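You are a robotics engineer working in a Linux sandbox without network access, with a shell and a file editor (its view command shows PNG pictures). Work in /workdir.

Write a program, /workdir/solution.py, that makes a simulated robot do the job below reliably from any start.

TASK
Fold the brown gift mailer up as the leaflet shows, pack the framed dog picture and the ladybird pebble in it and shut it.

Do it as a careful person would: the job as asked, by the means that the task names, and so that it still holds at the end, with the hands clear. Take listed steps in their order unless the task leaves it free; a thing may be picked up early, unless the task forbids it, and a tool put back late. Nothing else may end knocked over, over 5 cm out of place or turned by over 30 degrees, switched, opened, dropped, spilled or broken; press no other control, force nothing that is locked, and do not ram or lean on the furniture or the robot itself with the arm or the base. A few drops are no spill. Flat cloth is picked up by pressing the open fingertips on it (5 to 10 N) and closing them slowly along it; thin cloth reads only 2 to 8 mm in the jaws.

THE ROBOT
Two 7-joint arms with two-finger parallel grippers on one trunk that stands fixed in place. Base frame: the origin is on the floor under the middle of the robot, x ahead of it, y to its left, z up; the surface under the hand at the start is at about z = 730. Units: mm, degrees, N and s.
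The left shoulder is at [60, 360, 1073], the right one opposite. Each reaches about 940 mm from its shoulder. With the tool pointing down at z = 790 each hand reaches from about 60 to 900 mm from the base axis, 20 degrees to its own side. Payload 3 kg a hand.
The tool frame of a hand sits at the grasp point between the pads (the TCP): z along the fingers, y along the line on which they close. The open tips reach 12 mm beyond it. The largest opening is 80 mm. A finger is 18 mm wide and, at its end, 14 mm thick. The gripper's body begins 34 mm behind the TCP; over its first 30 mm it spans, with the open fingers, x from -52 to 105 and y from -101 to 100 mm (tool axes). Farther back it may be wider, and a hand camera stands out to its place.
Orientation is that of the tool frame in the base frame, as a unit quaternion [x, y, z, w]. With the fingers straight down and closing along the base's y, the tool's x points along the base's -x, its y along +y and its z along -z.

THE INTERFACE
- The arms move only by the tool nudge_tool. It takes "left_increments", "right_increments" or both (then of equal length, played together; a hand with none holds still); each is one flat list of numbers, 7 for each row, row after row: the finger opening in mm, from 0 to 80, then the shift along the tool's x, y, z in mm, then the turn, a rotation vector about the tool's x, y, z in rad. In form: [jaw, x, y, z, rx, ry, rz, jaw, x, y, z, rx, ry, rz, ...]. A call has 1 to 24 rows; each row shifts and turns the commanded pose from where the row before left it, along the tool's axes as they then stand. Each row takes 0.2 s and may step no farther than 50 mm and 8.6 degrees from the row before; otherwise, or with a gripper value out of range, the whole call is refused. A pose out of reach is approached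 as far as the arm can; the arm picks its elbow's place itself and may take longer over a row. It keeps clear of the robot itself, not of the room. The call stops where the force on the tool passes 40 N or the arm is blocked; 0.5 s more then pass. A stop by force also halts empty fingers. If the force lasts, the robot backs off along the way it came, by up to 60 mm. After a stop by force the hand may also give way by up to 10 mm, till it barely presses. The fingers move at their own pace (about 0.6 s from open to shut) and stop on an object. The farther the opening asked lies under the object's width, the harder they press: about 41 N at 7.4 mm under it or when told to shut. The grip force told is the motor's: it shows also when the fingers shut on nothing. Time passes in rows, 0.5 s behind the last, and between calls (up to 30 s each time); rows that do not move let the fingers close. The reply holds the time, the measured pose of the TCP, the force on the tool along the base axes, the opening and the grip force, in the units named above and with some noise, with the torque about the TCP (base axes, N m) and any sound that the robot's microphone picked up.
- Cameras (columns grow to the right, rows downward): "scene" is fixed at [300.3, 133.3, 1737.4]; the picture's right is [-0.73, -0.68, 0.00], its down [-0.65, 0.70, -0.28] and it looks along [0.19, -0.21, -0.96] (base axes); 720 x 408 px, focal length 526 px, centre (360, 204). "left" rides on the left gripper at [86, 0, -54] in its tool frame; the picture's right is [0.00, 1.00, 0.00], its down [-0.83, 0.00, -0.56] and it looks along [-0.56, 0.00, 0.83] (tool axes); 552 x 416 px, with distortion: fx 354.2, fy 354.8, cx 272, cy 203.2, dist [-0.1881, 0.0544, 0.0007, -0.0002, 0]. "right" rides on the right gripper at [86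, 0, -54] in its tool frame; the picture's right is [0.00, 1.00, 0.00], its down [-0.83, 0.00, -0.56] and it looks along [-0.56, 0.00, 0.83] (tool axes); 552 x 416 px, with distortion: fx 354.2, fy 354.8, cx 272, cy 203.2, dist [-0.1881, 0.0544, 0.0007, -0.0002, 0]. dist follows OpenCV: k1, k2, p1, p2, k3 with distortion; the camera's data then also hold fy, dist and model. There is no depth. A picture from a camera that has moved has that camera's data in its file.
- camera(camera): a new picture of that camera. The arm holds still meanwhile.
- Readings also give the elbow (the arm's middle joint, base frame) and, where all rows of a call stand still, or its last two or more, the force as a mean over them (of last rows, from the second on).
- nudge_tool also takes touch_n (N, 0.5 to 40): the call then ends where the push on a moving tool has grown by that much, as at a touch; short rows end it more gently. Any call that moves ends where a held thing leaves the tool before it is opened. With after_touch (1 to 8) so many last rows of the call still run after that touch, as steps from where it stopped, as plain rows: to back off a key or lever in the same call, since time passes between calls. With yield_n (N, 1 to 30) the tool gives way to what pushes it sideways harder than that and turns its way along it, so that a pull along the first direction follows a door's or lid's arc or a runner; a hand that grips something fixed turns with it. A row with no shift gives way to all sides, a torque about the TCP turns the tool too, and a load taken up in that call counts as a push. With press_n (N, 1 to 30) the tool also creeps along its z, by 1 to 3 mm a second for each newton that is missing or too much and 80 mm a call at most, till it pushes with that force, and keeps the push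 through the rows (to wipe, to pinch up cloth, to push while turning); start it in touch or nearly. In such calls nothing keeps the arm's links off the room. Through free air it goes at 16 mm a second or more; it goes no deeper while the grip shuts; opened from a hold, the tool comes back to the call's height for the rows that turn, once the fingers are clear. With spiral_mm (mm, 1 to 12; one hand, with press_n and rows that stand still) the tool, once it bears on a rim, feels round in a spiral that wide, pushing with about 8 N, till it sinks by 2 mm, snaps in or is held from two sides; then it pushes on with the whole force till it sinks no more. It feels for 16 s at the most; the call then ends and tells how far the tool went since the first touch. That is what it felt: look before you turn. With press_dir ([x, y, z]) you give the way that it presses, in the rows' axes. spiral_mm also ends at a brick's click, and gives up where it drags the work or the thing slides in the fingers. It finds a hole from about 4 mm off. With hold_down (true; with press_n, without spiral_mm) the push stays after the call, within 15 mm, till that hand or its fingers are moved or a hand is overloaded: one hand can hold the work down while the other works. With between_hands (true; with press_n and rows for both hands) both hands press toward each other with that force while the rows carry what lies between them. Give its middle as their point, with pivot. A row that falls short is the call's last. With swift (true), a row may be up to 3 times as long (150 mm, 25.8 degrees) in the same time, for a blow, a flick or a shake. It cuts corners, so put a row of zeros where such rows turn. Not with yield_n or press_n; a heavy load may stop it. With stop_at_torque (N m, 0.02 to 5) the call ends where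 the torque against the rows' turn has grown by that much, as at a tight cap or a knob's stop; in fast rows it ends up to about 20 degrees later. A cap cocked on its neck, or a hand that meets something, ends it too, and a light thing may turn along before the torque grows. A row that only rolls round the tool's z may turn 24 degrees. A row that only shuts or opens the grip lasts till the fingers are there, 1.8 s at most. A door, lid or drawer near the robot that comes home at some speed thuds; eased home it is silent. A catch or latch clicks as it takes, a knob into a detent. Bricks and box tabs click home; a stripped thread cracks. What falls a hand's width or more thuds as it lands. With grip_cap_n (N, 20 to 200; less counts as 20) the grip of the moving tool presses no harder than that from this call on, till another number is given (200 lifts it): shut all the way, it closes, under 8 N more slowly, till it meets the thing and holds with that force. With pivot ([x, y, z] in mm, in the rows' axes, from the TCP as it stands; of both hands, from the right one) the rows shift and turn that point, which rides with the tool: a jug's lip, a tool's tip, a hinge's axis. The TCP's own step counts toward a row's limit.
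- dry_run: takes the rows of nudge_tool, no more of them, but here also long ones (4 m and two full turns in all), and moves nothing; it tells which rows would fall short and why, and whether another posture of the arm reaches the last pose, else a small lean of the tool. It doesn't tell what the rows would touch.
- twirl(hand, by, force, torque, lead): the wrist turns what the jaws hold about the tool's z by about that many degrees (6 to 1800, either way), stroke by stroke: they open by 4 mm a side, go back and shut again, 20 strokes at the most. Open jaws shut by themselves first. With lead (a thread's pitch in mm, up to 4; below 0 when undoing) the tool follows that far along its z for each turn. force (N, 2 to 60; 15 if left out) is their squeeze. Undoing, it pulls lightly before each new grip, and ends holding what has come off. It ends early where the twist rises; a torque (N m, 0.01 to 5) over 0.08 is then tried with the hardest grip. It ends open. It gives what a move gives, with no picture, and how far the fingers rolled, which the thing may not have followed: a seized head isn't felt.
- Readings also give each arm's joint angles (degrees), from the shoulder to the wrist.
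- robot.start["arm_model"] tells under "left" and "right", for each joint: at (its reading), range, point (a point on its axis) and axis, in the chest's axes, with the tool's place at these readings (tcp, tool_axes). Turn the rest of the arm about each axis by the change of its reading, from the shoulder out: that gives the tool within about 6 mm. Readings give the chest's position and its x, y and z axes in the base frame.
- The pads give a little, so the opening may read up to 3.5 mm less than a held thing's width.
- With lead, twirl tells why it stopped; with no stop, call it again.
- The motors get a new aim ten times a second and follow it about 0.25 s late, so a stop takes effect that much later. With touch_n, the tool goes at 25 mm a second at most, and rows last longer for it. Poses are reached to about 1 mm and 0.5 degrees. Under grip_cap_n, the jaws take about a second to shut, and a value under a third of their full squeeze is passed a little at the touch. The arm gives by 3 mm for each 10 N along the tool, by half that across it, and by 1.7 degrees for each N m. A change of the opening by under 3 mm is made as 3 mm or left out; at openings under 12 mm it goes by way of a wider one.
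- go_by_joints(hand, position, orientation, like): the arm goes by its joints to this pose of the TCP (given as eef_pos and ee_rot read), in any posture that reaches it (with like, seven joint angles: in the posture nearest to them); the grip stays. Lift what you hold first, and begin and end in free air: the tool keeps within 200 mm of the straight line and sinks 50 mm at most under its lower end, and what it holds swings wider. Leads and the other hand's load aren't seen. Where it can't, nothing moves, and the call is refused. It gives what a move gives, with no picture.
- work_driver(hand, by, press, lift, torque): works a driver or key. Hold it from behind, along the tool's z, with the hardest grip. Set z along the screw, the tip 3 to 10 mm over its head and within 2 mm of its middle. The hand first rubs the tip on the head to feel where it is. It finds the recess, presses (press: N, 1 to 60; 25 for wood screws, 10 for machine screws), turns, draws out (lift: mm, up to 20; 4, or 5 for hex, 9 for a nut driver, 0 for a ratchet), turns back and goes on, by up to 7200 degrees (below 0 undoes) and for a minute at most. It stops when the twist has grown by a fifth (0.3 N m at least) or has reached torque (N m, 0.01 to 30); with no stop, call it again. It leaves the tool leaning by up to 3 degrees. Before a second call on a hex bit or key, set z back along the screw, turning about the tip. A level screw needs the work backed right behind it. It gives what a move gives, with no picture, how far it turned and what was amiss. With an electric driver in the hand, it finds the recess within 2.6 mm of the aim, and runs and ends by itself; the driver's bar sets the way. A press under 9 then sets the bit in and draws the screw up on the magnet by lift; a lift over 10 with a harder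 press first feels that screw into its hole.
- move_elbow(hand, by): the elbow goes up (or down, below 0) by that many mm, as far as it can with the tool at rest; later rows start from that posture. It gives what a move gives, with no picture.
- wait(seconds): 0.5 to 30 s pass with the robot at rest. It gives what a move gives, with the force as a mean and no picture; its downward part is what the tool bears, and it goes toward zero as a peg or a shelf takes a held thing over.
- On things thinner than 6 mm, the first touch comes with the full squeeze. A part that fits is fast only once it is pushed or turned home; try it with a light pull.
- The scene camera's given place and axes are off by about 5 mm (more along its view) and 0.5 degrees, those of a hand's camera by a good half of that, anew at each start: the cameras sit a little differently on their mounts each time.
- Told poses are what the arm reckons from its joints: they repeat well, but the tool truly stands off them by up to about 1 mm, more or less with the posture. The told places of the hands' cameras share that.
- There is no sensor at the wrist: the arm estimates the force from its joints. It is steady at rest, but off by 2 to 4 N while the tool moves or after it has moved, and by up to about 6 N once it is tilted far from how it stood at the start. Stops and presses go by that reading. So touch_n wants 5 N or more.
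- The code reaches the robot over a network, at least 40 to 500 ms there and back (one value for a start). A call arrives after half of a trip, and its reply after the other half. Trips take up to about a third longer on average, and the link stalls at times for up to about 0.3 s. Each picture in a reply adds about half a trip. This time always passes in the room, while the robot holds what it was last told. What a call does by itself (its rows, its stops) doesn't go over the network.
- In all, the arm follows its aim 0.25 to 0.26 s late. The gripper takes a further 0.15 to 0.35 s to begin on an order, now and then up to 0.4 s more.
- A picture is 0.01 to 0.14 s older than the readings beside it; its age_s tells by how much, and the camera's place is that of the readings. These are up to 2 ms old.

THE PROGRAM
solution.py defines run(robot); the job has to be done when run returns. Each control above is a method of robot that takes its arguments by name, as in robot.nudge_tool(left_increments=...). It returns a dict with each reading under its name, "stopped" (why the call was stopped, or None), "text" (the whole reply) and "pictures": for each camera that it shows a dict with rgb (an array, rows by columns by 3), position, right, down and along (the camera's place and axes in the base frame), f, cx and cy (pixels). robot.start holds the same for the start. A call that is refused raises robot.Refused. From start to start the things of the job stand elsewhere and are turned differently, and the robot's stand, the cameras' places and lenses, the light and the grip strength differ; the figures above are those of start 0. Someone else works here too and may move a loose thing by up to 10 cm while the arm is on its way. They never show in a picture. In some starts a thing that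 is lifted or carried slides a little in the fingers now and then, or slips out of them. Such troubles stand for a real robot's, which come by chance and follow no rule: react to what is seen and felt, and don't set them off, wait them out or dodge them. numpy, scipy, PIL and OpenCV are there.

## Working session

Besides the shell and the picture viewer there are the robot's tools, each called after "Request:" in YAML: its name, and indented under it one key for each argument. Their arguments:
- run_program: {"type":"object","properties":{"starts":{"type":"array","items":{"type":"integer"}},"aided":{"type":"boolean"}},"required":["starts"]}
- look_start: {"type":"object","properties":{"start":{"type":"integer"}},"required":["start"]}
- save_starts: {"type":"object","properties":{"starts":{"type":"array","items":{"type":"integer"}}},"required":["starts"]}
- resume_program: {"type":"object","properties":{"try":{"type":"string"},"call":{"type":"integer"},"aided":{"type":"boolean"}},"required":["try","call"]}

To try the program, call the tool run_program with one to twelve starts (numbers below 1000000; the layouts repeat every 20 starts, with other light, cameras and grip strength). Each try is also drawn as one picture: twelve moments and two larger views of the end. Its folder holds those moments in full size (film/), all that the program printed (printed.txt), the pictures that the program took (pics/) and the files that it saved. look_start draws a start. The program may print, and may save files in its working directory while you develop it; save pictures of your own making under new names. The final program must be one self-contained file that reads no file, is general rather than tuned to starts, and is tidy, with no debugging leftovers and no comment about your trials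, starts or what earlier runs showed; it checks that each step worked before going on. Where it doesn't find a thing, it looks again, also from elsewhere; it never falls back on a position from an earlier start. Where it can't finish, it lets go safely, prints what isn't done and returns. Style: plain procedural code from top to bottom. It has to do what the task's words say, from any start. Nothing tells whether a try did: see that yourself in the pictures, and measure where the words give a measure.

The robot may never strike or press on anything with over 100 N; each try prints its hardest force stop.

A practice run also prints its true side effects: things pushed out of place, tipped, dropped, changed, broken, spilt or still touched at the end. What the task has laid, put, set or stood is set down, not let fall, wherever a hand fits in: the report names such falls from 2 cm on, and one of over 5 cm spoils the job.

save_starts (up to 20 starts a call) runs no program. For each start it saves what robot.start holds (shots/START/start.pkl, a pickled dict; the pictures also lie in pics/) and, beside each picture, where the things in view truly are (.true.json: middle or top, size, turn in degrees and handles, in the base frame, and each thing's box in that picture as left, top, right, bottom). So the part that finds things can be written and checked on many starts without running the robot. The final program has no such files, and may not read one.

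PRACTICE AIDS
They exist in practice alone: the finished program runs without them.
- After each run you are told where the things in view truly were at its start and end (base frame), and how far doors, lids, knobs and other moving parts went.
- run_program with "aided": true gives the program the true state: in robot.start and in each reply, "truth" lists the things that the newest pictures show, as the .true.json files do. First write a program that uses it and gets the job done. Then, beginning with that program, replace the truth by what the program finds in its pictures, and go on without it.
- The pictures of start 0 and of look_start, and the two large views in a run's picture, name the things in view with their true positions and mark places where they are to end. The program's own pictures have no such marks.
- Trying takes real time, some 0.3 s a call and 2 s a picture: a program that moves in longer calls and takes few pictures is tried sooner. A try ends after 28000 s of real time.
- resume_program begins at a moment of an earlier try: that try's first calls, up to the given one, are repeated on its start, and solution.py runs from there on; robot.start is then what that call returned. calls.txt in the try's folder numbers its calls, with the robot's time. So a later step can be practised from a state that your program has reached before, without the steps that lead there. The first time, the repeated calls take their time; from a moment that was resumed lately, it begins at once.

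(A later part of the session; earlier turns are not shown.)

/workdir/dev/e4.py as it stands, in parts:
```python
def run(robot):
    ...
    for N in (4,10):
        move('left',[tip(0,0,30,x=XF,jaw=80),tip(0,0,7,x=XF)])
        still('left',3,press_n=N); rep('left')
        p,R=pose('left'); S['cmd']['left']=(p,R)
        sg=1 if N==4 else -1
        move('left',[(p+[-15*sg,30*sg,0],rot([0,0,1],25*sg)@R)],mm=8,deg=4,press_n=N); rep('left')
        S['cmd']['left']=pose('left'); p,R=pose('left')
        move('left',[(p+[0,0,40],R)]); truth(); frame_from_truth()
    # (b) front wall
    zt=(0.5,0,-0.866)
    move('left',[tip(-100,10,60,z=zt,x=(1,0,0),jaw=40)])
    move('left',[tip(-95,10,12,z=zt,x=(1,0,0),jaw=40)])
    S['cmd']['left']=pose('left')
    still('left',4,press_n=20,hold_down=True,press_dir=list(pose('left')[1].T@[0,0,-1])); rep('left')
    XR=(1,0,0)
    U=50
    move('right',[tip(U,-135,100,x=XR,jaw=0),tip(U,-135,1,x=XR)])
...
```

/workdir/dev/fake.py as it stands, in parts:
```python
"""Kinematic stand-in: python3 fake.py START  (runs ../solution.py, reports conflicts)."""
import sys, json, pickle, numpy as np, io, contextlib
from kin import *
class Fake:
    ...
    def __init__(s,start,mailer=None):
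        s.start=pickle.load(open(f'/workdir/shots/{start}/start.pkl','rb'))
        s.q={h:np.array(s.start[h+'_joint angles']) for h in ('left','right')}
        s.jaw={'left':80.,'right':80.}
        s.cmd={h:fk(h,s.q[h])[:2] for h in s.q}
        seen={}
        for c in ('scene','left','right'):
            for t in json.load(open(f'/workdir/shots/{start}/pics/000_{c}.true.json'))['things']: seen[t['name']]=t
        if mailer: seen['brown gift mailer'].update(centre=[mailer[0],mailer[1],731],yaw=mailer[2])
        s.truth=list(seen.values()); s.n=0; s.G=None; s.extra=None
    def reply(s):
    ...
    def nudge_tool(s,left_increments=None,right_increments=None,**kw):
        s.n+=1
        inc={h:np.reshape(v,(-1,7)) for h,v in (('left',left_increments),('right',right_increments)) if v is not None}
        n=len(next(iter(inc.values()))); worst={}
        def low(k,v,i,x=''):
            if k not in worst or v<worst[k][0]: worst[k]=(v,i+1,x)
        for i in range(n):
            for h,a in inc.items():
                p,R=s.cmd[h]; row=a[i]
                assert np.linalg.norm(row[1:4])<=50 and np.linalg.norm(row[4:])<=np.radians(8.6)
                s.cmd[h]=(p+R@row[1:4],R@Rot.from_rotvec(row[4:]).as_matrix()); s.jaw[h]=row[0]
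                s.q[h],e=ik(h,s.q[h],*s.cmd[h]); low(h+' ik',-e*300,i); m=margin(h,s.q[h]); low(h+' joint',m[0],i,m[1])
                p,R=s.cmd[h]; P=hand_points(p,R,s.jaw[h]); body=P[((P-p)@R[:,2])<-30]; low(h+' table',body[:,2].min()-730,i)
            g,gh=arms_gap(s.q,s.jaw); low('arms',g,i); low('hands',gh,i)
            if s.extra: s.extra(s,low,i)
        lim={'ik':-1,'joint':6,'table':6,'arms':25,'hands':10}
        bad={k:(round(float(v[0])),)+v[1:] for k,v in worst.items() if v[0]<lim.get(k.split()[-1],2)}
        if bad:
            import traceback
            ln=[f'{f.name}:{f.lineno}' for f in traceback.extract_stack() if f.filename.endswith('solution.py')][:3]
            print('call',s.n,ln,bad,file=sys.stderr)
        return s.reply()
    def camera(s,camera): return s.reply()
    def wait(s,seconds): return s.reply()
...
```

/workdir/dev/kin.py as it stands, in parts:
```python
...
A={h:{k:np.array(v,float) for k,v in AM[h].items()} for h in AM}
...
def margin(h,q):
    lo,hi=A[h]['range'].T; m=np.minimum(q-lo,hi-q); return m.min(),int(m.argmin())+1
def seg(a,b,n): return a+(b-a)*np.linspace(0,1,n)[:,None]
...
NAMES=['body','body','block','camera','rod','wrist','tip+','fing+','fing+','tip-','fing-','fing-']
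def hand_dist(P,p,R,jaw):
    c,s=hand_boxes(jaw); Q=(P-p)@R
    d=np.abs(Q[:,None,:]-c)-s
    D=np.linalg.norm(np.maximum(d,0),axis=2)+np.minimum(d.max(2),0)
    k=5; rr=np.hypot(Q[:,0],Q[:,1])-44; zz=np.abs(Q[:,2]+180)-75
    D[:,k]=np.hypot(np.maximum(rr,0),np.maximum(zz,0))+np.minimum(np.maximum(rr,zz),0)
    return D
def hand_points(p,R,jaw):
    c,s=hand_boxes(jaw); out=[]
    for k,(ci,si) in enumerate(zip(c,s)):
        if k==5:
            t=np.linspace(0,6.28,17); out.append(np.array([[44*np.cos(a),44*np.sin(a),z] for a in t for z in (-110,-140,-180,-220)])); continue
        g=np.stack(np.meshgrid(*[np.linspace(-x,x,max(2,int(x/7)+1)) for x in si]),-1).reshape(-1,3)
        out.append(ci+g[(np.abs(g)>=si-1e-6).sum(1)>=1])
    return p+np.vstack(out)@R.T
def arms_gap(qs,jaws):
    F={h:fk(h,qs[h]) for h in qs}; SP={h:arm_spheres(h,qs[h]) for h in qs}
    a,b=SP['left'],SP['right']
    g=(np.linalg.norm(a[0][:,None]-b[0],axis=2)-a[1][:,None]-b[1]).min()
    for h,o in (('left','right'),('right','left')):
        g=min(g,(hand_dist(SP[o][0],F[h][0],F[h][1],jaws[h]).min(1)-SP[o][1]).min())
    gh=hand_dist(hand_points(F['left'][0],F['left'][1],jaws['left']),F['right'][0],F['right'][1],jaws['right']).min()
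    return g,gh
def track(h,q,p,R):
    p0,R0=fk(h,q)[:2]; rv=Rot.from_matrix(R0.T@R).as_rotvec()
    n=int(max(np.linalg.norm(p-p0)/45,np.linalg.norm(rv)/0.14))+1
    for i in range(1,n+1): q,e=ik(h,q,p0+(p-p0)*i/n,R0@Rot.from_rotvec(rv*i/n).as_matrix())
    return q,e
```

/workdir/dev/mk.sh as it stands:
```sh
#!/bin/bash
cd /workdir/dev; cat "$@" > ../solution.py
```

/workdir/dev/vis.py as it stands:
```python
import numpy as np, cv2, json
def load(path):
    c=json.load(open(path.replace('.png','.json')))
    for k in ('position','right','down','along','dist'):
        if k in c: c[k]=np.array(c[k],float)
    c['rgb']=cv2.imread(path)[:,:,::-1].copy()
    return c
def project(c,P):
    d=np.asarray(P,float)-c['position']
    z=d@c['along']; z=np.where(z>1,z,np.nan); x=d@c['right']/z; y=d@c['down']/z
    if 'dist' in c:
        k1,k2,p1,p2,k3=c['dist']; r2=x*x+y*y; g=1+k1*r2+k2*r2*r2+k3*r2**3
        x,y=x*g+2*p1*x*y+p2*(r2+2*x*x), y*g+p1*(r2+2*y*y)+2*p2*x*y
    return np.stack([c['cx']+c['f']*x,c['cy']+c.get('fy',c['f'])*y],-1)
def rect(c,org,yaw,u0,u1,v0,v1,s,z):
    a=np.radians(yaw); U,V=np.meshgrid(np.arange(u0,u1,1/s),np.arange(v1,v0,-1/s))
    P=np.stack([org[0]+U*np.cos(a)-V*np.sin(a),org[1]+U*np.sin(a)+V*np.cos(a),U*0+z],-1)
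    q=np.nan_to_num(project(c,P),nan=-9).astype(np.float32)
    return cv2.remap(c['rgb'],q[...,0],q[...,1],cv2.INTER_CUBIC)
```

View /workdir/runs/015_start17/film.png

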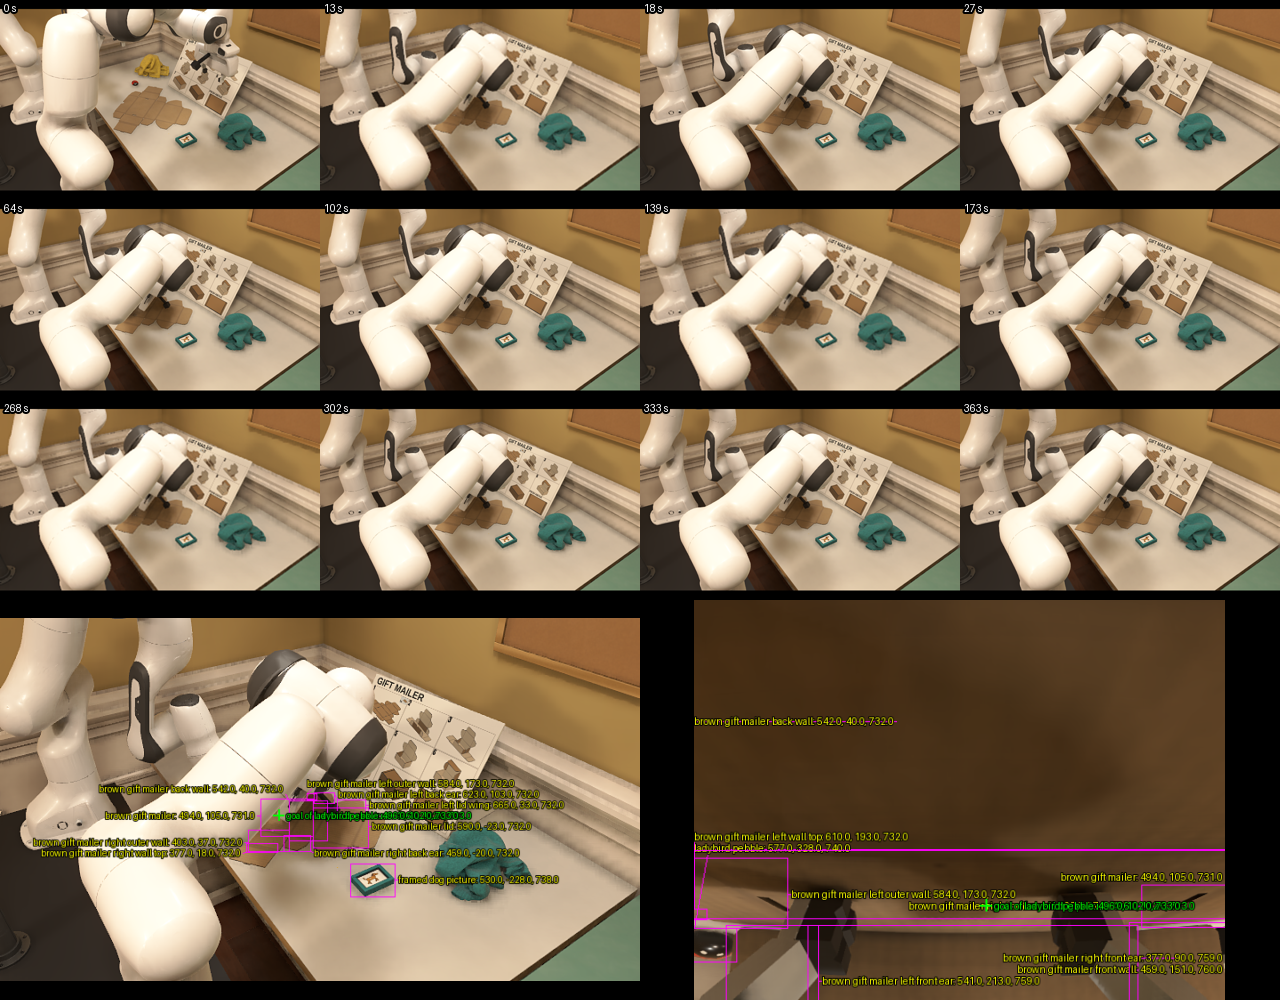

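```bash
cd /workdir/dev; cat > model.py <<'EOF'
"""Offline mailer panels (mailer frame)."""
import numpy as np, cv2, json
from kin import *
def _rot(a,d): return Rot.from_rotvec(np.array(a,float)*np.radians(d)).as_matrix()
def rectp(u0,u1,v0,v1): return [(u0,v0),(u1,v0),(u1,v1),(u0,v1)]
PAN={'base':(None,None,None,rectp(-83,83,-51.5,51.5)),
 'front':('base',(0,-51.5),(-1,0,0),rectp(-81,81,-110.5,-51.5)),
 'back':('base',(0,51.5),(1,0,0),rectp(-81,81,51.5,110.5)),
 'lid':('back',(0,110.5),(1,0,0),rectp(-72,72,110.5,210)),
 'tuck':('lid',(0,210),(1,0,0),[(-67,210),(67,210),(67,248),(55,261),(-55,261),(-67,248)])}
for s,n in ((1,'R'),(-1,'L')):
    m=lambda P:[(s*u,v) for u,v in P]; ax=(0,-s,0)
    PAN['fear'+n]=('front',(s*80,0),ax,m([(80,-54),(128,-54),(128,-92),(103,-107),(80,-108)]))
    PAN['bear'+n]=('back',(s*80,0),ax,m([(80,54),(128,54),(128,92),(103,107),(80,108)]))
    PAN['outer'+n]=('base',(s*83,0),ax,m(rectp(83,142,-52.5,52.5)))
    PAN['top'+n]=('outer'+n,(s*142,0),ax,m(rectp(142,149,-50,50)))
    PAN['inner'+n]=('top'+n,(s*149,0),ax,m([(149,-49),(206.5,-46),(206.5,46),(149,49)]))
    PAN['wing'+n]=('lid',(s*72,0),ax,m([(72,112),(100,125),(115,140),(122,155),(122,186),(72,203)]))
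def _pts(poly):
    P=np.array(poly,float); out=[seg(a,b,int(np.linalg.norm(a-b)/4)+2) for a,b in zip(P,np.roll(P,-1,0))]
    g=np.stack(np.meshgrid(np.arange(P[:,0].min(),P[:,0].max(),7),np.arange(P[:,1].min(),P[:,1].max(),7)),-1).reshape(-1,2)
    out.append(np.array([q for q in g if cv2.pointPolygonTest(P.astype(np.float32),tuple(q),False)>0]).reshape(-1,2))
    Q=np.vstack(out); return np.c_[Q,np.full(len(Q),1.5)]
PTS={k:_pts(v[3]) for k,v in PAN.items()}
def place(name,ang,P=None):
    P=PTS[name] if P is None else P
    while PAN[name][0]:
        par,o,ax,_=PAN[name]; o=np.array([*o,1.5]); P=(P-o)@_rot(ax,ang.get(name,0)).T+o; name=par
    return P
def clear(p,R,jaw,ang,skip=()):
    """(distance, panel, hand part), sorted; pose in the mailer frame"""
    out=[]
    for k in PAN:
        D=hand_dist(place(k,ang),p,R,jaw).min(0)-1.5
        for j,d in enumerate(D):
            if (k,NAMES[j]) not in skip and k not in skip: out.append((round(float(d),1),k,NAMES[j]))
    P=hand_points(p,R,jaw); out.append((round(float(P[:,2].min()),1),'table',''))
    return sorted(out)
def layouts():
    L=[]
    for s in range(20):
        seen={}
        for c in ('scene','left','right'):
            for t in json.load(open(f'/workdir/shots/{s}/pics/000_{c}.true.json'))['things']: seen[t['name']]=t
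        L.append(seen)
    return L
EOF
python3 - <<'EOF'
import sys; sys.path.insert(0,'/workdir/dev')
from model import *
for i,l in enumerate(layouts()):
    f=lambda n:(l[n]['centre'][:2],l[n]['yaw']) if n in l else None
    print(i,f('brown gift mailer'),f('framed dog picture'),f('ladybird pebble'),f('mailer leaflet'), l.get('brown gift mailer',{}).get('size'))
print({k:v for k,v in A['left'].items() if k=='range'})
EOF
```

```text
0 ([470.0, -55.0], -109.0) ([528.0, -292.0], -144.0) ([545.0, 339.0], -91.0) None [166.0, 103.0, 3.0]
1 ([444.0, 26.0], -148.0) ([576.0, -360.0], 15.0) ([552.0, 291.0], -72.0) None [166.0, 103.0, 3.0]
2 ([400.0, 138.0], -90.0) ([509.0, -187.0], 154.0) ([506.0, 359.0], -99.0) None [166.0, 103.0, 3.0]
3 ([472.0, 77.0], -75.0) ([546.0, -309.0], -174.0) ([553.0, 293.0], -107.0) None [166.0, 103.0, 3.0]
4 ([530.0, 83.0], -101.0) ([569.0, -217.0], -160.0) ([595.0, 335.0], -106.0) None [166.0, 103.0, 3.0]
5 ([438.0, 61.0], -102.0) ([524.0, -303.0], -18.0) ([514.0, 340.0], -74.0) None [166.0, 103.0, 3.0]
6 ([524.0, -48.0], -79.0) ([671.0, -284.0], -162.0) ([665.0, 275.0], -77.0) None [166.0, 103.0, 3.0]
7 ([434.0, 53.0], -102.0) ([537.0, -298.0], 140.0) ([581.0, 294.0], -101.0) None [166.0, 103.0, 3.0]
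8 ([432.0, 39.0], -32.0) ([472.0, -279.0], -119.0) ([493.0, 337.0], -86.0) None [166.0, 103.0, 3.0]
9 ([376.0, 27.0], -112.0) ([491.0, -339.0], -28.0) ([512.0, 239.0], -124.0) None [166.0, 103.0, 3.0]
10 ([505.0, 12.0], -129.0) ([591.0, -318.0], -105.0) ([586.0, 278.0], -99.0) None [166.0, 103.0, 3.0]
11 ([494.0, 174.0], -142.0) ([586.0, -260.0], 95.0) ([549.0, 356.0], -92.0) ([840.0, 61.0], -89.0) [166.0, 103.0, 3.0]
12 ([448.0, -43.0], 136.0) ([543.0, -303.0], -65.0) ([524.0, 272.0], -81.0) None [166.0, 103.0, 3.0]
13 ([452.0, -41.0], -94.0) ([523.0, -290.0], -141.0) ([536.0, 242.0], -96.0) ([871.0, 3.0], -89.0) [166.0, 103.0, 3.0]
14 ([595.0, 4.0], -120.0) ([660.0, -270.0], 35.0) ([685.0, 271.0], -73.0) None [166.0, 103.0, 3.0]
15 ([446.0, 128.0], -88.0) ([557.0, -169.0], -133.0) ([576.0, 378.0], -99.0) None [166.0, 103.0, 3.0]
16 ([462.0, 6.0], -97.0) ([628.0, -216.0], -30.0) ([614.0, 368.0], -98.0) ([885.0, 92.0], -97.0) [166.0, 103.0, 3.0]
17 ([491.0, 106.0], -144.0) ([530.0, -228.0], -3.0) ([577.0, 328.0], -101.0) ([846.0, 4.0], -85.0) [166.0, 103.0, 3.0]
18 ([408.0, -5.0], -72.0) ([477.0, -253.0], -109.0) ([483.0, 345.0], -89.0) ([786.0, 56.0], -87.0) [166.0, 103.0, 3.0]
19 ([431.0, 110.0], -65.0) ([512.0, -249.0], 72.0) ([489.0, 352.0], -119.0) ([797.0, 16.0], -99.0) [166.0, 103.0, 3.0]
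{'range': array([[-164.,  164.],
       [ -99.,   99.],
       [-164.,  164.],
       [   6.,  174.],
       [-164.,  164.],
       [ -33.,  179.],
       [-209.,  119.]])}
```

```bash
cd /workdir/dev; cat > t1.py <<'EOF'
from model import *
from vis import *
L=layouts()
for i in (1,8,12):
    print(i,{k[18:]:v['centre'][:2] for k,v in L[i].items() if k[18:] in('lid','tuck flap','front wall','back wall')})
ims=[]
for i in range(20):
    c=load(f'/workdir/shots/{i}/pics/000_scene.png')
    im=rect(c,(0,0),-90,-520,520,150,950,0.3,730)
    im=np.ascontiguousarray(im[:,:,::-1])
    for x in range(200,1000,100): cv2.line(im,(0,int((950-x)*.3)),(8,int((950-x)*.3)),(0,255,0),1)
    cv2.putText(im,str(i),(10,20),0,0.7,(0,255,255),2); ims.append(im)
cv2.imwrite('/workdir/tmp/a.png',np.vstack([np.hstack(ims[i:i+5]) for i in range(0,20,5)]))
EOF
python3 t1.py
```

```text
1 {'tuck flap': [570.0, -174.0], 'lid': [530.0, -110.0], 'back wall': [487.0, -43.0]}
8 {'tuck flap': [556.0, 240.0], 'lid': [516.0, 176.0], 'back wall': [475.0, 108.0]}
12 {'back wall': [392.0, -102.0], 'front wall': [504.0, 15.0], 'lid': [337.0, -159.0]}
```

View /workdir/tmp/a.png

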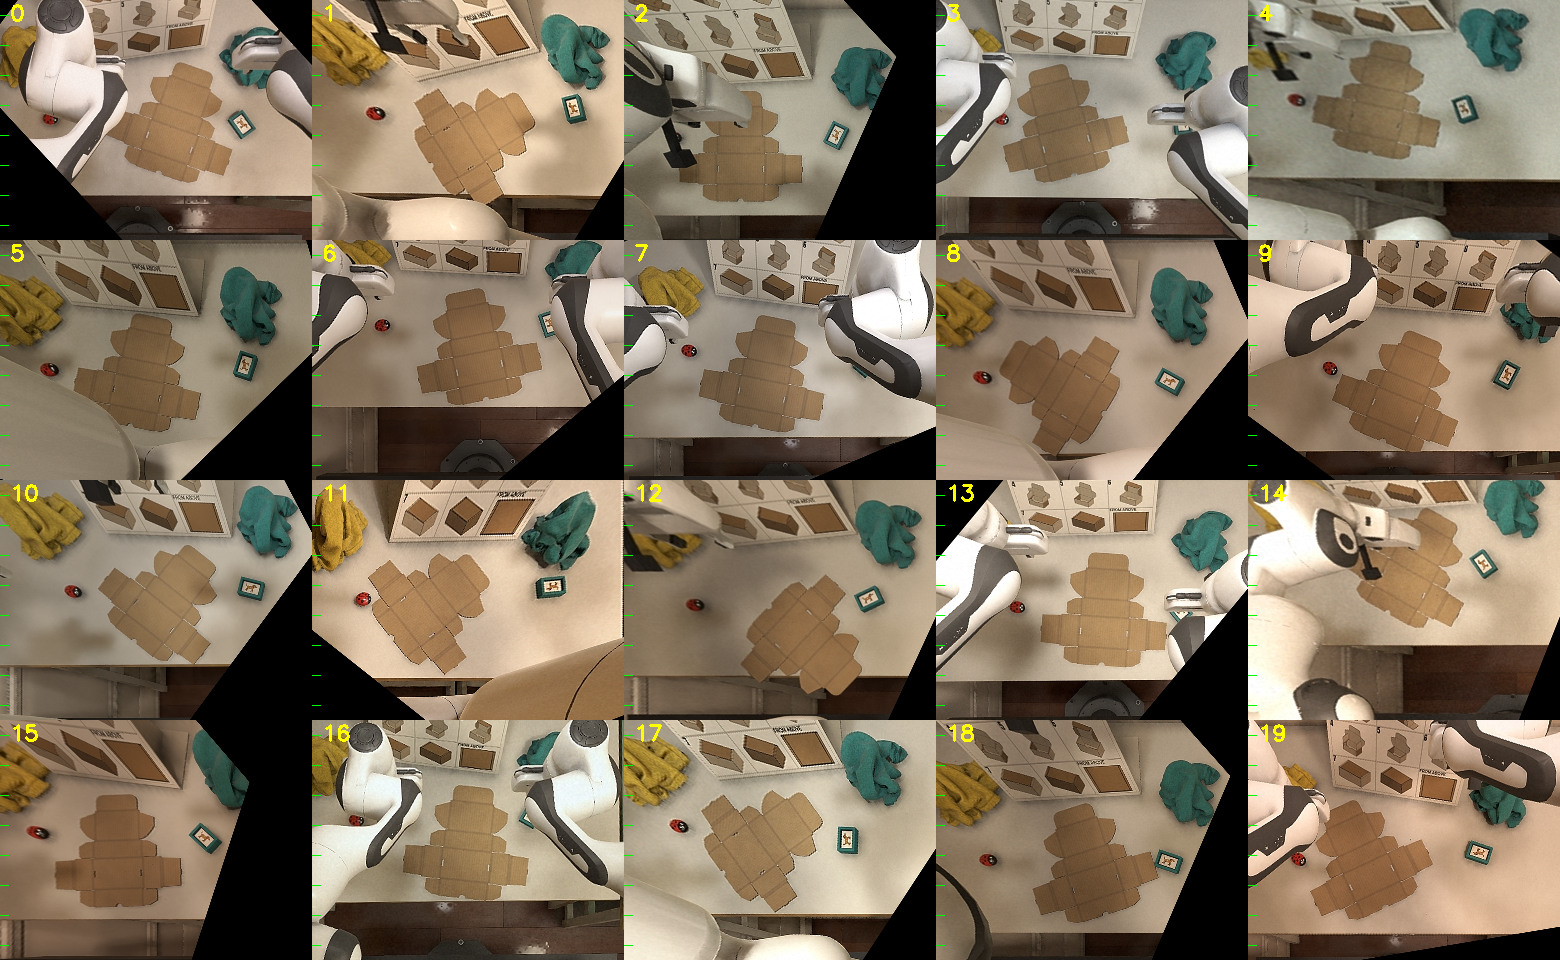

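```bash
cd /workdir/dev; mkdir -p old; mv e?.py base.py aid.py old/; cat > a_lib.py <<'EOF'
import cv2
import numpy as np
from scipy.spatial.transform import Rotation

TABLE = 730.0
HAND = {1: 'right', -1: 'left'}
U, V, W = np.eye(3)
S = {}


class Trouble(Exception):
    """A step did not go as it should."""


# ---------------------------------------------------------------- geometry

def unit(v):
    v = np.asarray(v, float)
    return v / np.linalg.norm(v)


def turn(axis, deg):
    return Rotation.from_rotvec(unit(axis) * np.radians(deg)).as_matrix()


def mix(a, b, deg):
    """The direction that lies deg degrees from a toward b."""
    return np.cos(np.radians(deg)) * a + np.sin(np.radians(deg)) * b


def axes(z, x):
    """Tool axes with the fingers along z and the camera toward x."""
    z = unit(z)
    x = unit(x - z * np.dot(x, z))
    return np.column_stack([x, np.cross(z, x), z])


def down(toward=U, deg=0):
    """Finger direction of a hand whose wrist leans deg degrees toward a side."""
    return -mix(W, toward, deg)


def set_box(x, y, yaw):
    S['box'] = np.array([x, y, yaw], float)


def box_frame():
    x, y, yaw = S['box']
    return np.array([x, y, TABLE]), turn(W, yaw)


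def to_box(p):
    origin, frame = box_frame()
    return frame.T @ (p - origin)


def tip(point, z, x, jaw, pace=45, spot=(0, 0)):
    """Waypoint that puts a spot of the fingertips' end plane at a point of the box frame."""
    origin, frame = box_frame()
    R = frame @ axes(z, x)
    return origin + frame @ np.asarray(point, float) - R @ [spot[0], spot[1], 12], R, jaw, pace


def against(point, normal, z, x, jaw, pace, finger):
    """Waypoint at which the finger on the side `finger` touches a face with this outward normal."""
    R = axes(z, x)
    lean_x, lean_y = np.clip(-4 * (normal @ R[:, :2]), -1, 1)
    middle = np.sign(finger @ R[:, 1]) * (jaw / 2 + 7)
    return tip(point, z, x, jaw, pace, (8 * lean_x, middle + 7 * lean_y))


# ---------------------------------------------------------------- moving

def take(reply):
    S['reply'] = reply
    return reply


def pose(s):
    reply = S['reply']
    return np.array(reply[HAND[s] + '_eef_pos'], float), Rotation.from_quat(reply[HAND[s] + '_ee_rot']).as_matrix()


def tip_place(s):
    p, R = pose(s)
    return to_box(p + 12 * R[:, 2])


def opening(s):
    return S['reply'][HAND[s] + '_opening']


def rest(s):
    """Take the measured pose of a hand as its aim."""
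    S['aim'][s] = pose(s) + (S['aim'][s][2],)


def shifted(s, by=(0, 0, 0), pace=45, jaw=None):
    """Waypoint at the hand's present aim, shifted along the box's axes."""
    p, R, now = S['aim'][s]
    return p + box_frame()[1] @ np.asarray(by, float), R, now if jaw is None else jaw, pace


def cut(s, way):
    """Cut a list of waypoints into one pose for each row."""
    p, R, _ = S['aim'][s]
    poses = []
    for p1, R1, jaw, pace in way:
        spin = Rotation.from_matrix(R.T @ R1).as_rotvec()
        n = max(np.linalg.norm(p1 - p) / pace, np.degrees(np.linalg.norm(spin)) / np.clip(pace, 3, 8.3))
        n = max(1, int(np.ceil(n - 1e-6)))
        poses += [(p + (p1 - p) * i / n, R @ Rotation.from_rotvec(spin * i / n).as_matrix(), jaw) for i in range(1, n + 1)]
        p, R = p1, R1
    return poses


def rows(s, poses):
    p, R, _ = S['aim'][s]
    flat = []
    for p1, R1, jaw in poses:
        flat += [jaw, *(R.T @ (p1 - p)), *Rotation.from_matrix(R.T @ R1).as_rotvec()]
        p, R = p1, R1
    return [float(value) for value in flat]


def go(ways, **options):
    """Play the waypoints of one hand or both; a stop or a missed end is trouble."""
    plan = {s: cut(s, way) for s, way in ways.items()}
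    n = max(len(poses) for poses in plan.values())
    for first in range(0, n, 24):
        part = {s: (poses + poses[-1:] * n)[first:min(n, first + 24)] for s, poses in plan.items()}
        reply = take(S['robot'].nudge_tool(**{HAND[s] + '_increments': rows(s, part[s]) for s in part}, **options))
        S['heard'] += reply['text']
        for s in part:
            S['aim'][s] = part[s][-1]
        missed = [s for s in part if np.linalg.norm(pose(s)[0] - S['aim'][s][0]) > 16]
        if reply['stopped'] or missed:
            for s in HAND:
                rest(s)
            raise Trouble(reply['stopped'] or 'the %s hand fell short' % HAND[missed[0]])


def pause(seconds):
    take(S['robot'].wait(seconds=seconds))


def begin(robot):
    S.update(robot=robot, reply=robot.start, heard='')
    S['aim'] = {s: pose(s) + (float(np.clip(opening(s), 0, 80)),) for s in HAND}


EOF
cat > z_dev.py <<'EOF'
np.set_printoptions(precision=1, suppress=True, linewidth=160)
def truth(tag='', show=True, cams=('scene',)):
    seen={}
    for c in cams:
        r=S['robot'].camera(camera=c)
        t=r.get('truth') or []
        if isinstance(t,dict): t=t.get('things',t)
        for x in t: seen[x['name']]=x
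    if show:
        m=seen.get('brown gift mailer')
        print(' ',tag,'T', (m['centre'],m['yaw'],m['tilt']) if m else None, ' '.join('%s=%.0f'%(n[18:].replace('left ','L').replace('right ','R').replace(' wall','').replace(' ',''),x['now']) for n,x in sorted(seen.items()) if 'now' in x and abs(x['now'])>1.5))
    return seen
def box_from_truth(cams=('scene',)):
    m=truth('',False,cams)['brown gift mailer']; set_box(m['centre'][0],m['centre'][1],m['yaw'])
def rep(s,tag=''):
    f=box_frame()[1].T@np.array(S['reply'][HAND[s]+'_ft_force'])
    print(' ',tag,HAND[s][0],'tip',tip_place(s),'lag',box_frame()[1].T@(S['aim'][s][0]-pose(s)[0]),'F',f,'open',opening(s),S['reply'][HAND[s]+'_grasp_force'])
EOF
cat > t2.py <<'EOF'
from model import *
import pickle, itertools
exec(open('a_lib.py').read())
L=layouts()
Q0={h:np.array(pickle.load(open('/workdir/shots/0/start.pkl','rb'))[h+'_joint angles']) for h in ('left','right')}
def reach(s,wp,q=None):
    h=HAND[s]; q=Q0[h] if q is None else q
    return track(h,q,wp[0],wp[1])
def testF(i,s,pu,hu,hl,hside,jaw,cam):
    m=L[i]['brown gift mailer']; set_box(*m['centre'][:2],m['yaw'])
    z=unit(down(V,hl)+down(-s*U,hside)+W)
    hw=tip((-s*hu,20,5),z,cam*V,70)
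    qh,e=reach(-s,hw); worst=[e*300,margin(HAND[-s],qh)[0],99,99]; qp=None
    for (v,w,ln) in ((-112,1,0),(-76,46,12),(-29,35,12)):
        wp=against((s*pu,v,w),-V,down(-V,ln),s*U,jaw,5,V)
        qp,e=reach(s,wp,qp); g=arms_gap({HAND[s]:qp,HAND[-s]:qh},{HAND[s]:jaw,HAND[-s]:70})
        worst=[max(worst[0],e*300),min(worst[1],margin(HAND[s],qp)[0]),min(worst[2],g[0]),min(worst[3],g[1])]
    return np.round(worst).astype(int).tolist()
if __name__=='__main__':
  for i in range(20):
    m=L[i]['brown gift mailer']
    print(i,m['centre'][:2],m['yaw'],*[(s,testF(i,s,50,35,25,0,60,-1)) for s in (1,-1)])
EOF
python3 t2.py
```

```text
0 [470.0, -55.0] -109.0 (1, [0, 22, 43, 11]) (-1, [0, 27, 43, 11])
1 [444.0, 26.0] -148.0 (1, [0, 47, -10, 11]) (-1, [0, 19, 43, 11])
2 [400.0, 138.0] -90.0 (1, [0, 38, 43, 11]) (-1, [0, 1, 43, 11])
3 [472.0, 77.0] -75.0 (1, [0, 30, 43, 11]) (-1, [0, 17, 43, 11])
4 [530.0, 83.0] -101.0 (1, [0, 45, 43, 11]) (-1, [0, 18, 43, 11])
5 [438.0, 61.0] -102.0 (1, [0, 33, 43, 11]) (-1, [0, 8, 43, 11])
6 [524.0, -48.0] -79.0 (1, [0, 21, 43, 11]) (-1, [0, 39, 43, 11])
7 [434.0, 53.0] -102.0 (1, [0, 32, 43, 11]) (-1, [0, 8, 43, 11])
8 [432.0, 39.0] -32.0 (1, [0, 23, 43, 11]) (-1, [0, 36, -10, 11])
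9 [376.0, 27.0] -112.0 (1, [0, 28, 43, 11]) (-1, [0, 4, 43, 11])
10 [505.0, 12.0] -129.0 (1, [0, 44, 2, 11]) (-1, [0, 24, 43, 11])
11 [494.0, 174.0] -142.0 (1, [0, 44, -7, 11]) (-1, [0, 17, 43, 11])
12 [448.0, -43.0] 136.0 (1, [0, 24, -75, 11]) (-1, [48, 2, 17, 13])
13 [452.0, -41.0] -94.0 (1, [0, 16, 43, 11]) (-1, [0, 26, 43, 11])
14 [595.0, 4.0] -120.0 (1, [0, 35, -6, 11]) (-1, [0, 36, 43, 11])
15 [446.0, 128.0] -88.0 (1, [0, 39, 43, 11]) (-1, [0, 3, 43, 11])
16 [462.0, 6.0] -97.0 (1, [0, 25, 43, 11]) (-1, [0, 20, 43, 11])
17 [491.0, 106.0] -144.0 (1, [0, 52, -15, 11]) (-1, [0, 19, 43, 11])
18 [408.0, -5.0] -72.0 (1, [0, 11, 43, 11]) (-1, [0, 25, 43, 11])
19 [431.0, 110.0] -65.0 (1, [0, 30, 43, 11]) (-1, [0, 12, 43, 11])
```

```bash
cd /workdir/dev; cat > c_fold.py <<'EOF'
# ---------------------------------------------------------------- folding
# Box frame: origin under the middle of the base, u to the right, v toward the lid, w up.

def park(s):
    """Waypoints straight up and then to the hand's own side."""
    p, R, jaw = S['aim'][s]
    upright = axes(-W, -U)
    return [(np.array([p[0], p[1], max(p[2], TABLE + 150)]), R, jaw, 30),
            (np.array([450, -s * 300, TABLE + 240]), upright, jaw, 45)]


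def press(s, point, z, x, jaw):
    """Waypoints that set both fingertips on flat card and press on it with about 20 N."""
    R = axes(z, x)
    low = (8 * np.sign(-R[2, 0]) if abs(R[2, 0]) > 0.05 else 0, 0)
    return [tip(point + w * W, z, x, jaw, pace, low) for w, pace in ((90, 45), (12, 25), (5, 5), (-3.5, 2))]


def lift_edge(s, hinge, out, length, x, jaw, squeeze, end):
    """Raise a flat flap by the friction of a finger that presses against its edge."""
    def finger(reach, w, lean, pace):
        return against(hinge + reach * out + w * W, out, down(out, lean), x, jaw, pace, -out)

    go({s: [finger(length - 16, 60, -2, 45), finger(length - 16, 9, -2, 20), finger(length - 16, 5, -2, 3),
            finger(length - 16, 1, -2, 1.5)]})
    rep(s, 'top')
    floor = tip_place(s)[2] - to_box(S['aim'][s][0] + 12 * S['aim'][s][1][:, 2])[2] + 1 - 3 + 0.9
    go({s: [finger(length - 16, floor + 7, -2, 5), finger(length + 7, floor + 7, -2, 12), finger(length + 7, floor + 2, -2, 3),
            finger(length + 6, floor, -2, 1.5), finger(length - 3, floor, -2, 1.5)]})
    rep(s, 'edge')
    lag = (box_frame()[1].T @ (pose(s)[0] - S['aim'][s][0])) @ out
    edge = length - 3 + lag
    print('  floor %.1f edge %.1f' % (floor, edge - length))
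    way = []
    for a in (0, 3, 7, 12, *range(18, end + 1, 6)):
        push = np.interp(a, [0, 15, 35, 60], [0.7, 1, 0.85, 0]) * squeeze
        lean = np.interp(a, [15, 40], [-2, 12])
        depth = np.interp(a, [30, 60], [0, 10])
        reach = edge - length + length * np.cos(np.radians(a)) - push - depth * np.sin(np.radians(lean))
        way.append(finger(reach, floor + length * np.sin(np.radians(a)) - depth, lean, 14))
    return way


def fold_front(s):
    z = down(V, 25)
    go({-s: press(-s, -s * 35 * U + 20 * V, z, -V, 70)[:1],
        s: [against((s * 50, -95, 100), -V, -W, s * U, 60, 45, V)]})
    go({-s: press(-s, -s * 35 * U + 20 * V, z, -V, 70)})
    rep(-s, 'hold')
    hinge = s * 50 * U - 51.5 * V
    way = lift_edge(s, hinge, -V, 59, s * U, 60, 5, 78)
    for a in (90, 100, 110, 120, 128, 134):
        normal = mix(-V, W, a - 90)
        way.append(against(hinge + 1.5 * W + 48 * mix(-V, W, a) + 1.5 * normal, normal, down(-V, 12), s * U, 60, 14, V))
    go({s: way})
    rep(s, 'over'); truth()
    pause(12)
    go({s: [shifted(s, (0, -20, 25), 12), shifted(s, (0, -45, 50), 20), shifted(s, (0, -45, 110))]})
    go({-s: park(-s)})
    truth()


def pinch(s, u, w=24, pace=45, jaw=44, lean=0):
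    """Waypoint with the jaws astride the upright front wall."""
    return tip((u, -51.5, w), down(np.sign(u) * U, lean), s * U, jaw, pace)


EOF
cat > r1.py <<'EOF'
def run(robot):
    begin(robot)
    box_from_truth()
    fold_front(-1)
    s=-1
    box_from_truth()
    go({s:[pinch(s,-40,100),pinch(s,-40,24,15)]})
    go({s:[shifted(s,jaw=0)]}); rep(s,'pinch'); truth()
    set_box(410,0,-90)
    go({s:[pinch(s,-40,25,12,0)]}); rep(s,'moved'); truth()
    snap=robot.camera(camera='left')
EOF
./mk.sh a_lib.py c_fold.py z_dev.py r1.py; sed -i 's/return s.reply()\n    def camera/&/' fake.py; python3 fake.py 13
```

```text
calls 10 {'left': array([ 53.,  22.,  -4., 147.,   8.,  11., -49.]), 'right': array([  3., -18.,   6., 154.,   3.,  43.,   7.])}call 5 ['run:239', 'fold_front:206', 'go:132'] {'hands': (0, 21, '')}
call 6 ['run:239', 'fold_front:209', 'go:132'] {'hands': (9, 1, '')}
```

```bash
cd /workdir/dev; python3 - <<'EOF'
import re
s=open('kin.py').read()
s=s.replace("""    gh=hand_dist(hand_points(F['left'][0],F['left'][1],jaws['left']),F['right'][0],F['right'][1],jaws['right']).min()
    return g,gh""","""    D1=hand_dist(hand_points(F['left'][0],F['left'][1],jaws['left']),F['right'][0],F['right'][1],jaws['right']).min(0)
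    D2=hand_dist(hand_points(F['right'][0],F['right'][1],jaws['right']),F['left'][0],F['left'][1],jaws['left']).min(0)
    global PARTS; PARTS[0]='L'+NAMES[D2.argmin()]+'-R'+NAMES[D1.argmin()]
    return g,min(D1.min(),D2.min())""").replace("def arms_gap","PARTS=['']\ndef arms_gap")
open('kin.py','w').write(s)
s=open('fake.py').read()
s=s.replace("low('hands',gh,i)","low('hands',gh,i,PARTS[0])")
s=s.replace("""            if s.extra: s.extra(s,low,i)""","""            ang=s.G.get('ANG')
            if ang is not None:
                o,M=s.G['box_frame']()
                for h in s.q:
                    p,R=s.cmd[h]
                    for d,k,part in model.clear(M.T@(p-o),M.T@R,s.jaw[h],ang):
                        if d<8 and part and not part.startswith(('tip','fing')): low(h+' '+part+'/'+k+' pan',d,i)""").replace("from kin import *","from kin import *\nimport model").replace("'hands':10}","'hands':10,'pan':8}")
open('fake.py','w').write(s)
EOF
python3 fake.py 13
```

```text
calls 10 {'left': array([ 53.,  22.,  -4., 147.,   8.,  11., -49.]), 'right': array([  3., -18.,   6., 154.,   3.,  43.,   7.])}call 5 ['run:239', 'fold_front:206', 'go:132'] {'hands': (0, 21, 'Lbody-Rbody')}
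call 6 ['run:239', 'fold_front:209', 'go:132'] {'hands': (9, 1, 'Lbody-Rbody')}
```

```bash
cd /workdir/dev; sed -i 's/z = down(V, 25)/z = down(V, 30)/; s/35 \* U + 20 \* V/35 * U + 30 * V/g' c_fold.py; ./mk.sh a_lib.py c_fold.py z_dev.py r1.py; python3 fake.py 13
```

```text
calls 10 {'left': array([ 53.,  22.,  -4., 147.,   8.,  11., -49.]), 'right': array([  3., -18.,   6., 154.,   3.,  43.,   7.])}
```

Request:
run_program:
  starts: [13]
  aided: true

```text
start 13: the program ran to its end; ended at 43 s after 18 calls; force stops 0; side effects: gift box front is still touched; picture: runs/016_start13/film.png
truly, at the start (base frame, mm): brown gift mailer middle [452.0, -41.0, 731.0], turned -94.0 degrees; framed dog picture middle [523.0, -290.0, 738.0], turned -141.0 degrees; brown gift mailer inside top [456.0, -41.0, 733.0], turned -94.0 degrees; ladybird pebble middle [536.0, 242.0, 740.0], turned -96.0 degrees; brown gift mailer right inner wall middle [438.0, -218.0, 731.0], turned to -0.0 degrees (shut 90.0, open 0.0); brown gift mailer left lid wing middle [619.0, 40.0, 731.0], turned to 0.0 degrees (shut 90.0, open 0.0); brown gift mailer right wall top middle [441.0, -187.0, 731.0], turned to -0.0 degrees (shut 90.0, open 0.0); brown gift mailer left back ear middle [539.0, 55.0, 731.0], turned to 0.0 degrees (shut 90.0, open 0.0); brown gift mailer right outer wall middle [443.0, -154.0, 731.0], turned to -0.0 degrees (shut 90.0, open 0.0); brown gift mailer right back ear middle [523.0, -149.0, 731.0], turned to 0.0 degrees (shut 90.0, open 0.0); brown gift mailer left inner wall middle [465.0, 136.0, 731.0], turned to -0.0 degrees (shut 90.0, open 0.0); brown gift mailer left wall top middle [463.0, 104.0, 731.0], turned to -0.0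 degrees (shut 90.0, open 0.0); brown gift mailer left outer wall middle [460.0, 72.0, 731.0], turned to -0.0 degrees (shut 90.0, open 0.0); brown gift mailer right lid wing middle [605.0, -146.0, 731.0], turned to 0.0 degrees (shut 90.0, open 0.0); brown gift mailer right front ear middle [365.0, -137.0, 731.0], turned to -0.0 degrees (shut 90.0, open 0.0); mailer leaflet middle [871.0, 3.0, 863.0], turned -89.0 degrees
truly, at the end (base frame, mm): brown gift mailer middle [410.0, 1.0, 732.0], turned -90.0 degrees; framed dog picture middle [523.0, -290.0, 738.0], turned -141.0 degrees; brown gift mailer inside top [414.0, 1.0, 733.0], turned -90.0 degrees; ladybird pebble middle [536.0, 242.0, 740.0], turned -96.0 degrees; brown gift mailer front wall middle [358.0, 1.0, 762.0], turned to 89.3 degrees (shut 90.0, open 0.0); brown gift mailer left front ear middle [358.0, 104.0, 761.0], turned to 0.0 degrees (shut 90.0, open 0.0); brown gift mailer left outer wall middle [410.0, 114.0, 732.0], turned to 0.3 degrees (shut 90.0, open 0.0); brown gift mailer left wall top middle [410.0, 147.0, 732.0], turned to -0.0 degrees (shut 90.0, open 0.0); brown gift mailer right front ear middle [358.0, -101.0, 760.0], turned to 0.0 degrees (shut 90.0, open 0.0); brown gift mailer back wall middle [491.0, 1.0, 732.0], turned to 0.5 degrees (shut 90.0, open 0.0); brown gift mailer left back ear middle [489.0, 104.0, 732.0], turned to 0.1 degrees (shut 90.0, open 0.0); brown gift mailer left inner wall middle [410.0, 179.0, 733.0], turned to -0.0 degrees (shut 90.0, open 0.0); brown gift mailer right outer wall middle [410.0, -112.0, 732.0], turned to 0.1 degrees (shut 90.0, open 0.0); brown gift mailer right wall top middle [410.0, -145.0, 732.0], turned to -0.0 degrees (shut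 90.0, open 0.0); brown gift mailer right back ear middle [490.0, -101.0, 732.0], turned to 0.1 degrees (shut 90.0, open 0.0); brown gift mailer lid middle [570.0, 1.0, 732.0], turned to 0.0 degrees (shut 90.0, open 0.0)
truly, parts that move: brown gift mailer right inner wall turns from 90 (shut) to 0 (open) degrees: -0 at the start, -0 to -0 on the way, -0 at the end; brown gift mailer left lid wing turns from 90 (shut) to 0 (open) degrees: 0 at the start, 0 to 0.1 on the way, 0.1 at the end; brown gift mailer right wall top turns from 90 (shut) to 0 (open) degrees: -0 at the start, -0 to -0 on the way, -0 at the end; brown gift mailer left back ear turns from 90 (shut) to 0 (open) degrees: 0 at the start, 0 to 0.1 on the way, 0.1 at the end; brown gift mailer right outer wall turns from 90 (shut) to 0 (open) degrees: -0 at the start, -0 to 0.4 on the way, 0.1 at the end; brown gift mailer right back ear turns from 90 (shut) to 0 (open) degrees: 0 at the start, 0 to 0.1 on the way, 0.1 at the end; brown gift mailer left inner wall turns from 90 (shut) to 0 (open) degrees: -0 at the start, -0 to -0 on the way, -0 at the end; brown gift mailer left wall top turns from 90 (shut) to 0 (open) degrees: -0 at the start, -0 to -0 on the way, -0 at the end
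  hold r tip [34.8 23.7  7.6] lag [ 0.2 -0.5 -7.1] F [ 0.6 -6.3 18.6] open 70.0 0.1
  top l tip [ -50.1 -139.1    4.3] lag [ 0.1  0.8 -1.8] F [-0.4 -1.2  6. ] open 59.8 0.0
  edge l tip [ -50.6 -153.1    2. ] lag [0.6 1.6 0.2] F [-0.1 -4.5  0.4] open 59.3 0.0
  floor 0.7 edge -1.4
  over l tip [-49.3 -62.3  30. ] lag [-0.6  0.  -2. ] F [3.9 0.7 4.1] open 60.0 0.0
   T ([457.0, -41.0, 731.0], -95.0, 0) front=127
   T ([456.0, -41.0, 732.0], -95.0, 0) front=75
  pinch l tip [-40.2 -51.3  23.6] lag [ 0.3 -0.2  0.4] F [1.7 1.2 1.1] open 2.8 30.2
   T ([456.0, -40.0, 732.0], -95.0, 0) front=90
  moved l tip [-40.4 -51.9  24.7] lag [0.5 0.4 0.3] F [1.8 1.4 2. ] open 2.8 30.1
   T ([410.0, 1.0, 732.0], -90.0, 0) front=89
```

```bash
cd /workdir/dev; python3 - <<'EOF'
s=open('c_fold.py').read()
a=s.index('def lift_edge'); b=s.index('def fold_front')
s=s[:a]+'''def lift_edge(s, hinge, out, length, x, jaw, squeeze, tilt, overlap):
    """Feel for the edge of a flat flap; return the waypoints that raise it by the finger's friction."""
    def finger(reach, w, lean, pace):
        return against(hinge + reach * out + w * W, out, down(out, lean), x, jaw, pace, -out)

    go({s: [finger(length - 22, w, -2, pace) for w, pace in ((60, 45), (9, 20), (5, 3), (1, 1.5))]})
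    floor = 1 + lag(s)[2] - 3 + 0.9
    go({s: [finger(length - 22, floor + 7, -2, 5), finger(length + 8, floor + 7, -2, 12), finger(length + 8, floor + 2, -2, 3),
            finger(length + 6, floor, -2, 1.5), finger(length - 3, floor, -2, 1.5)]})
    rep(s, 'edge')
    edge = lag(s) @ out - 3
    print('  floor %.1f edge %.1f' % (floor, edge))
    way = []
    for a in (0, 2, 4, 7, 12, *range(18, 79, 6)):
        w = length * np.sin(np.radians(a))
        lean = min(np.interp(w, [15, 40], [-2, tilt]), np.interp(a, [50, 78], [tilt, 12]))
        push = np.interp(a + lean, [-2, 13, 44, 72], [0.7, 1, 0.85, 0]) * squeeze
        depth = np.interp(a + lean, [40, 72], [0, overlap])
        reach = edge + length * np.cos(np.radians(a)) - push - depth * np.sin(np.radians(lean))
        way.append(finger(reach, floor + w - depth, lean, 23))
    return way


def sweep(hinge, flat, up, radius, angles, z, x, jaw, finger, pace=23):
    """Waypoints that push a flap round its hinge, from the direction flat toward up."""
    normals = [mix(flat, up, a - 90) for a in angles]
    return [against(hinge + radius * mix(flat, up, a) + 1.5 * n, n, z, x, jaw, pace, finger) for a, n in zip(angles, normals)]


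'''+s[b:]
a=s.index('    way = lift_edge(s, hinge, -V'); b=s.index("    go({s: way})")
s=s[:a]+'''    way = lift_edge(s, hinge, -V, 59, s * U, 60, 5, 12, 10)
    way += sweep(hinge + 1.5 * W, -V, W, 48, (90, 100, 110, 120, 128, 134), down(-V, 12), s * U, 60, V)
'''+s[b:]
s+='''def fold_back(s):
    hold = press(-s, -s * 168 * U, down(-s * U, 15), -s * U, 60)
    go({-s: hold[:1], s: [tip((0, 235, 120), -W, -V, 0)]})
    go({-s: hold})
    rep(-s, 'hold')
    hinge = -s * 35 * U + 51.5 * V
    way = lift_edge(s, hinge, V, 209.5, -V, 0, 2.5, 30, 20)
    go({s: way[:9]}); truth(); rep(s)
    go({s: way[9:]}); truth(); rep(s)
    for end in (120, 135, 145):
        go({s: sweep(s * 10 * U + 51.5 * V + 1.5 * W, V, W, 182, np.arange(end - 30 if end == 120 else end - 10, end + 1, 5), down(V, 12), -V, 0, 0 * V)})
        rep(s, 'over'); truth()
    pause(12); truth()
    go({s: sweep(s * 10 * U + 51.5 * V + 1.5 * W, V, W, 190, np.arange(135, 69, -8), down(V, 12), -V, 0, 0 * V, 30) + [tip((s * 40, 150, 230), -W, -V, 0)]})
    truth()


'''
open('c_fold.py','w').write(s)
s=open('a_lib.py').read()
s=s.replace('''def opening(s):''','''def lag(s):
    """How far a hand stands off its aim, along the box's axes."""
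    return box_frame()[1].T @ (pose(s)[0] - S['aim'][s][0])


def opening(s):''')
open('a_lib.py','w').write(s)
s=open('fake.py').read()
s=s.replace("s.truth=list(seen.values())","""if os.environ.get('FROM'):
            d=json.load(open(os.environ['FROM']))
        s.truth=list(seen.values())""").replace("import sys,","import os, sys,")
open('fake.py','w').write(s)
EOF
cat > r1.py <<'EOF'
def run(robot):
    begin(robot)
    set_box(410,0,-90)
    s=-1
    if opening(-1)>50: go({s:[pinch(s,-40,100),pinch(s,-40,24,15,0)]})
    go({s:[shifted(s,jaw=44)]})
    go({s:[shifted(s,(0,0,70),20)]})
    fold_back(1)
EOF
./mk.sh a_lib.py c_fold.py z_dev.py r1.py; python3 fake.py 13; cat ../runs/016_start13/calls.txt | tail -3
```

```text
calls 13 {'left': array([  -6.,   31.,   35.,  151.,   42.,   -5., -108.]), 'right': array([ 17.,  15.,  16., 115.,  -5.,  51.,  36.])}
16 42.6 s nudge_tool
17 42.8 s camera
18 43.1 s cameracall 8 ['run:267', 'fold_back:233', 'go:137'] {'right ik': (-21, 8, '')}
```

```bash
cd /workdir/dev; sed -i 's/209.5, -V, 0, 2.5, 30, 20)/209.5, -V, 0, 3, 10, 20)/' c_fold.py; ./mk.sh a_lib.py c_fold.py z_dev.py r1.py; python3 fake.py 13
```

```text
calls 13 {'left': array([  -6.,   31.,   35.,  151.,   42.,   -5., -108.]), 'right': array([ 15.,  15.,  18., 115.,  -6.,  51.,  37.])}
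```

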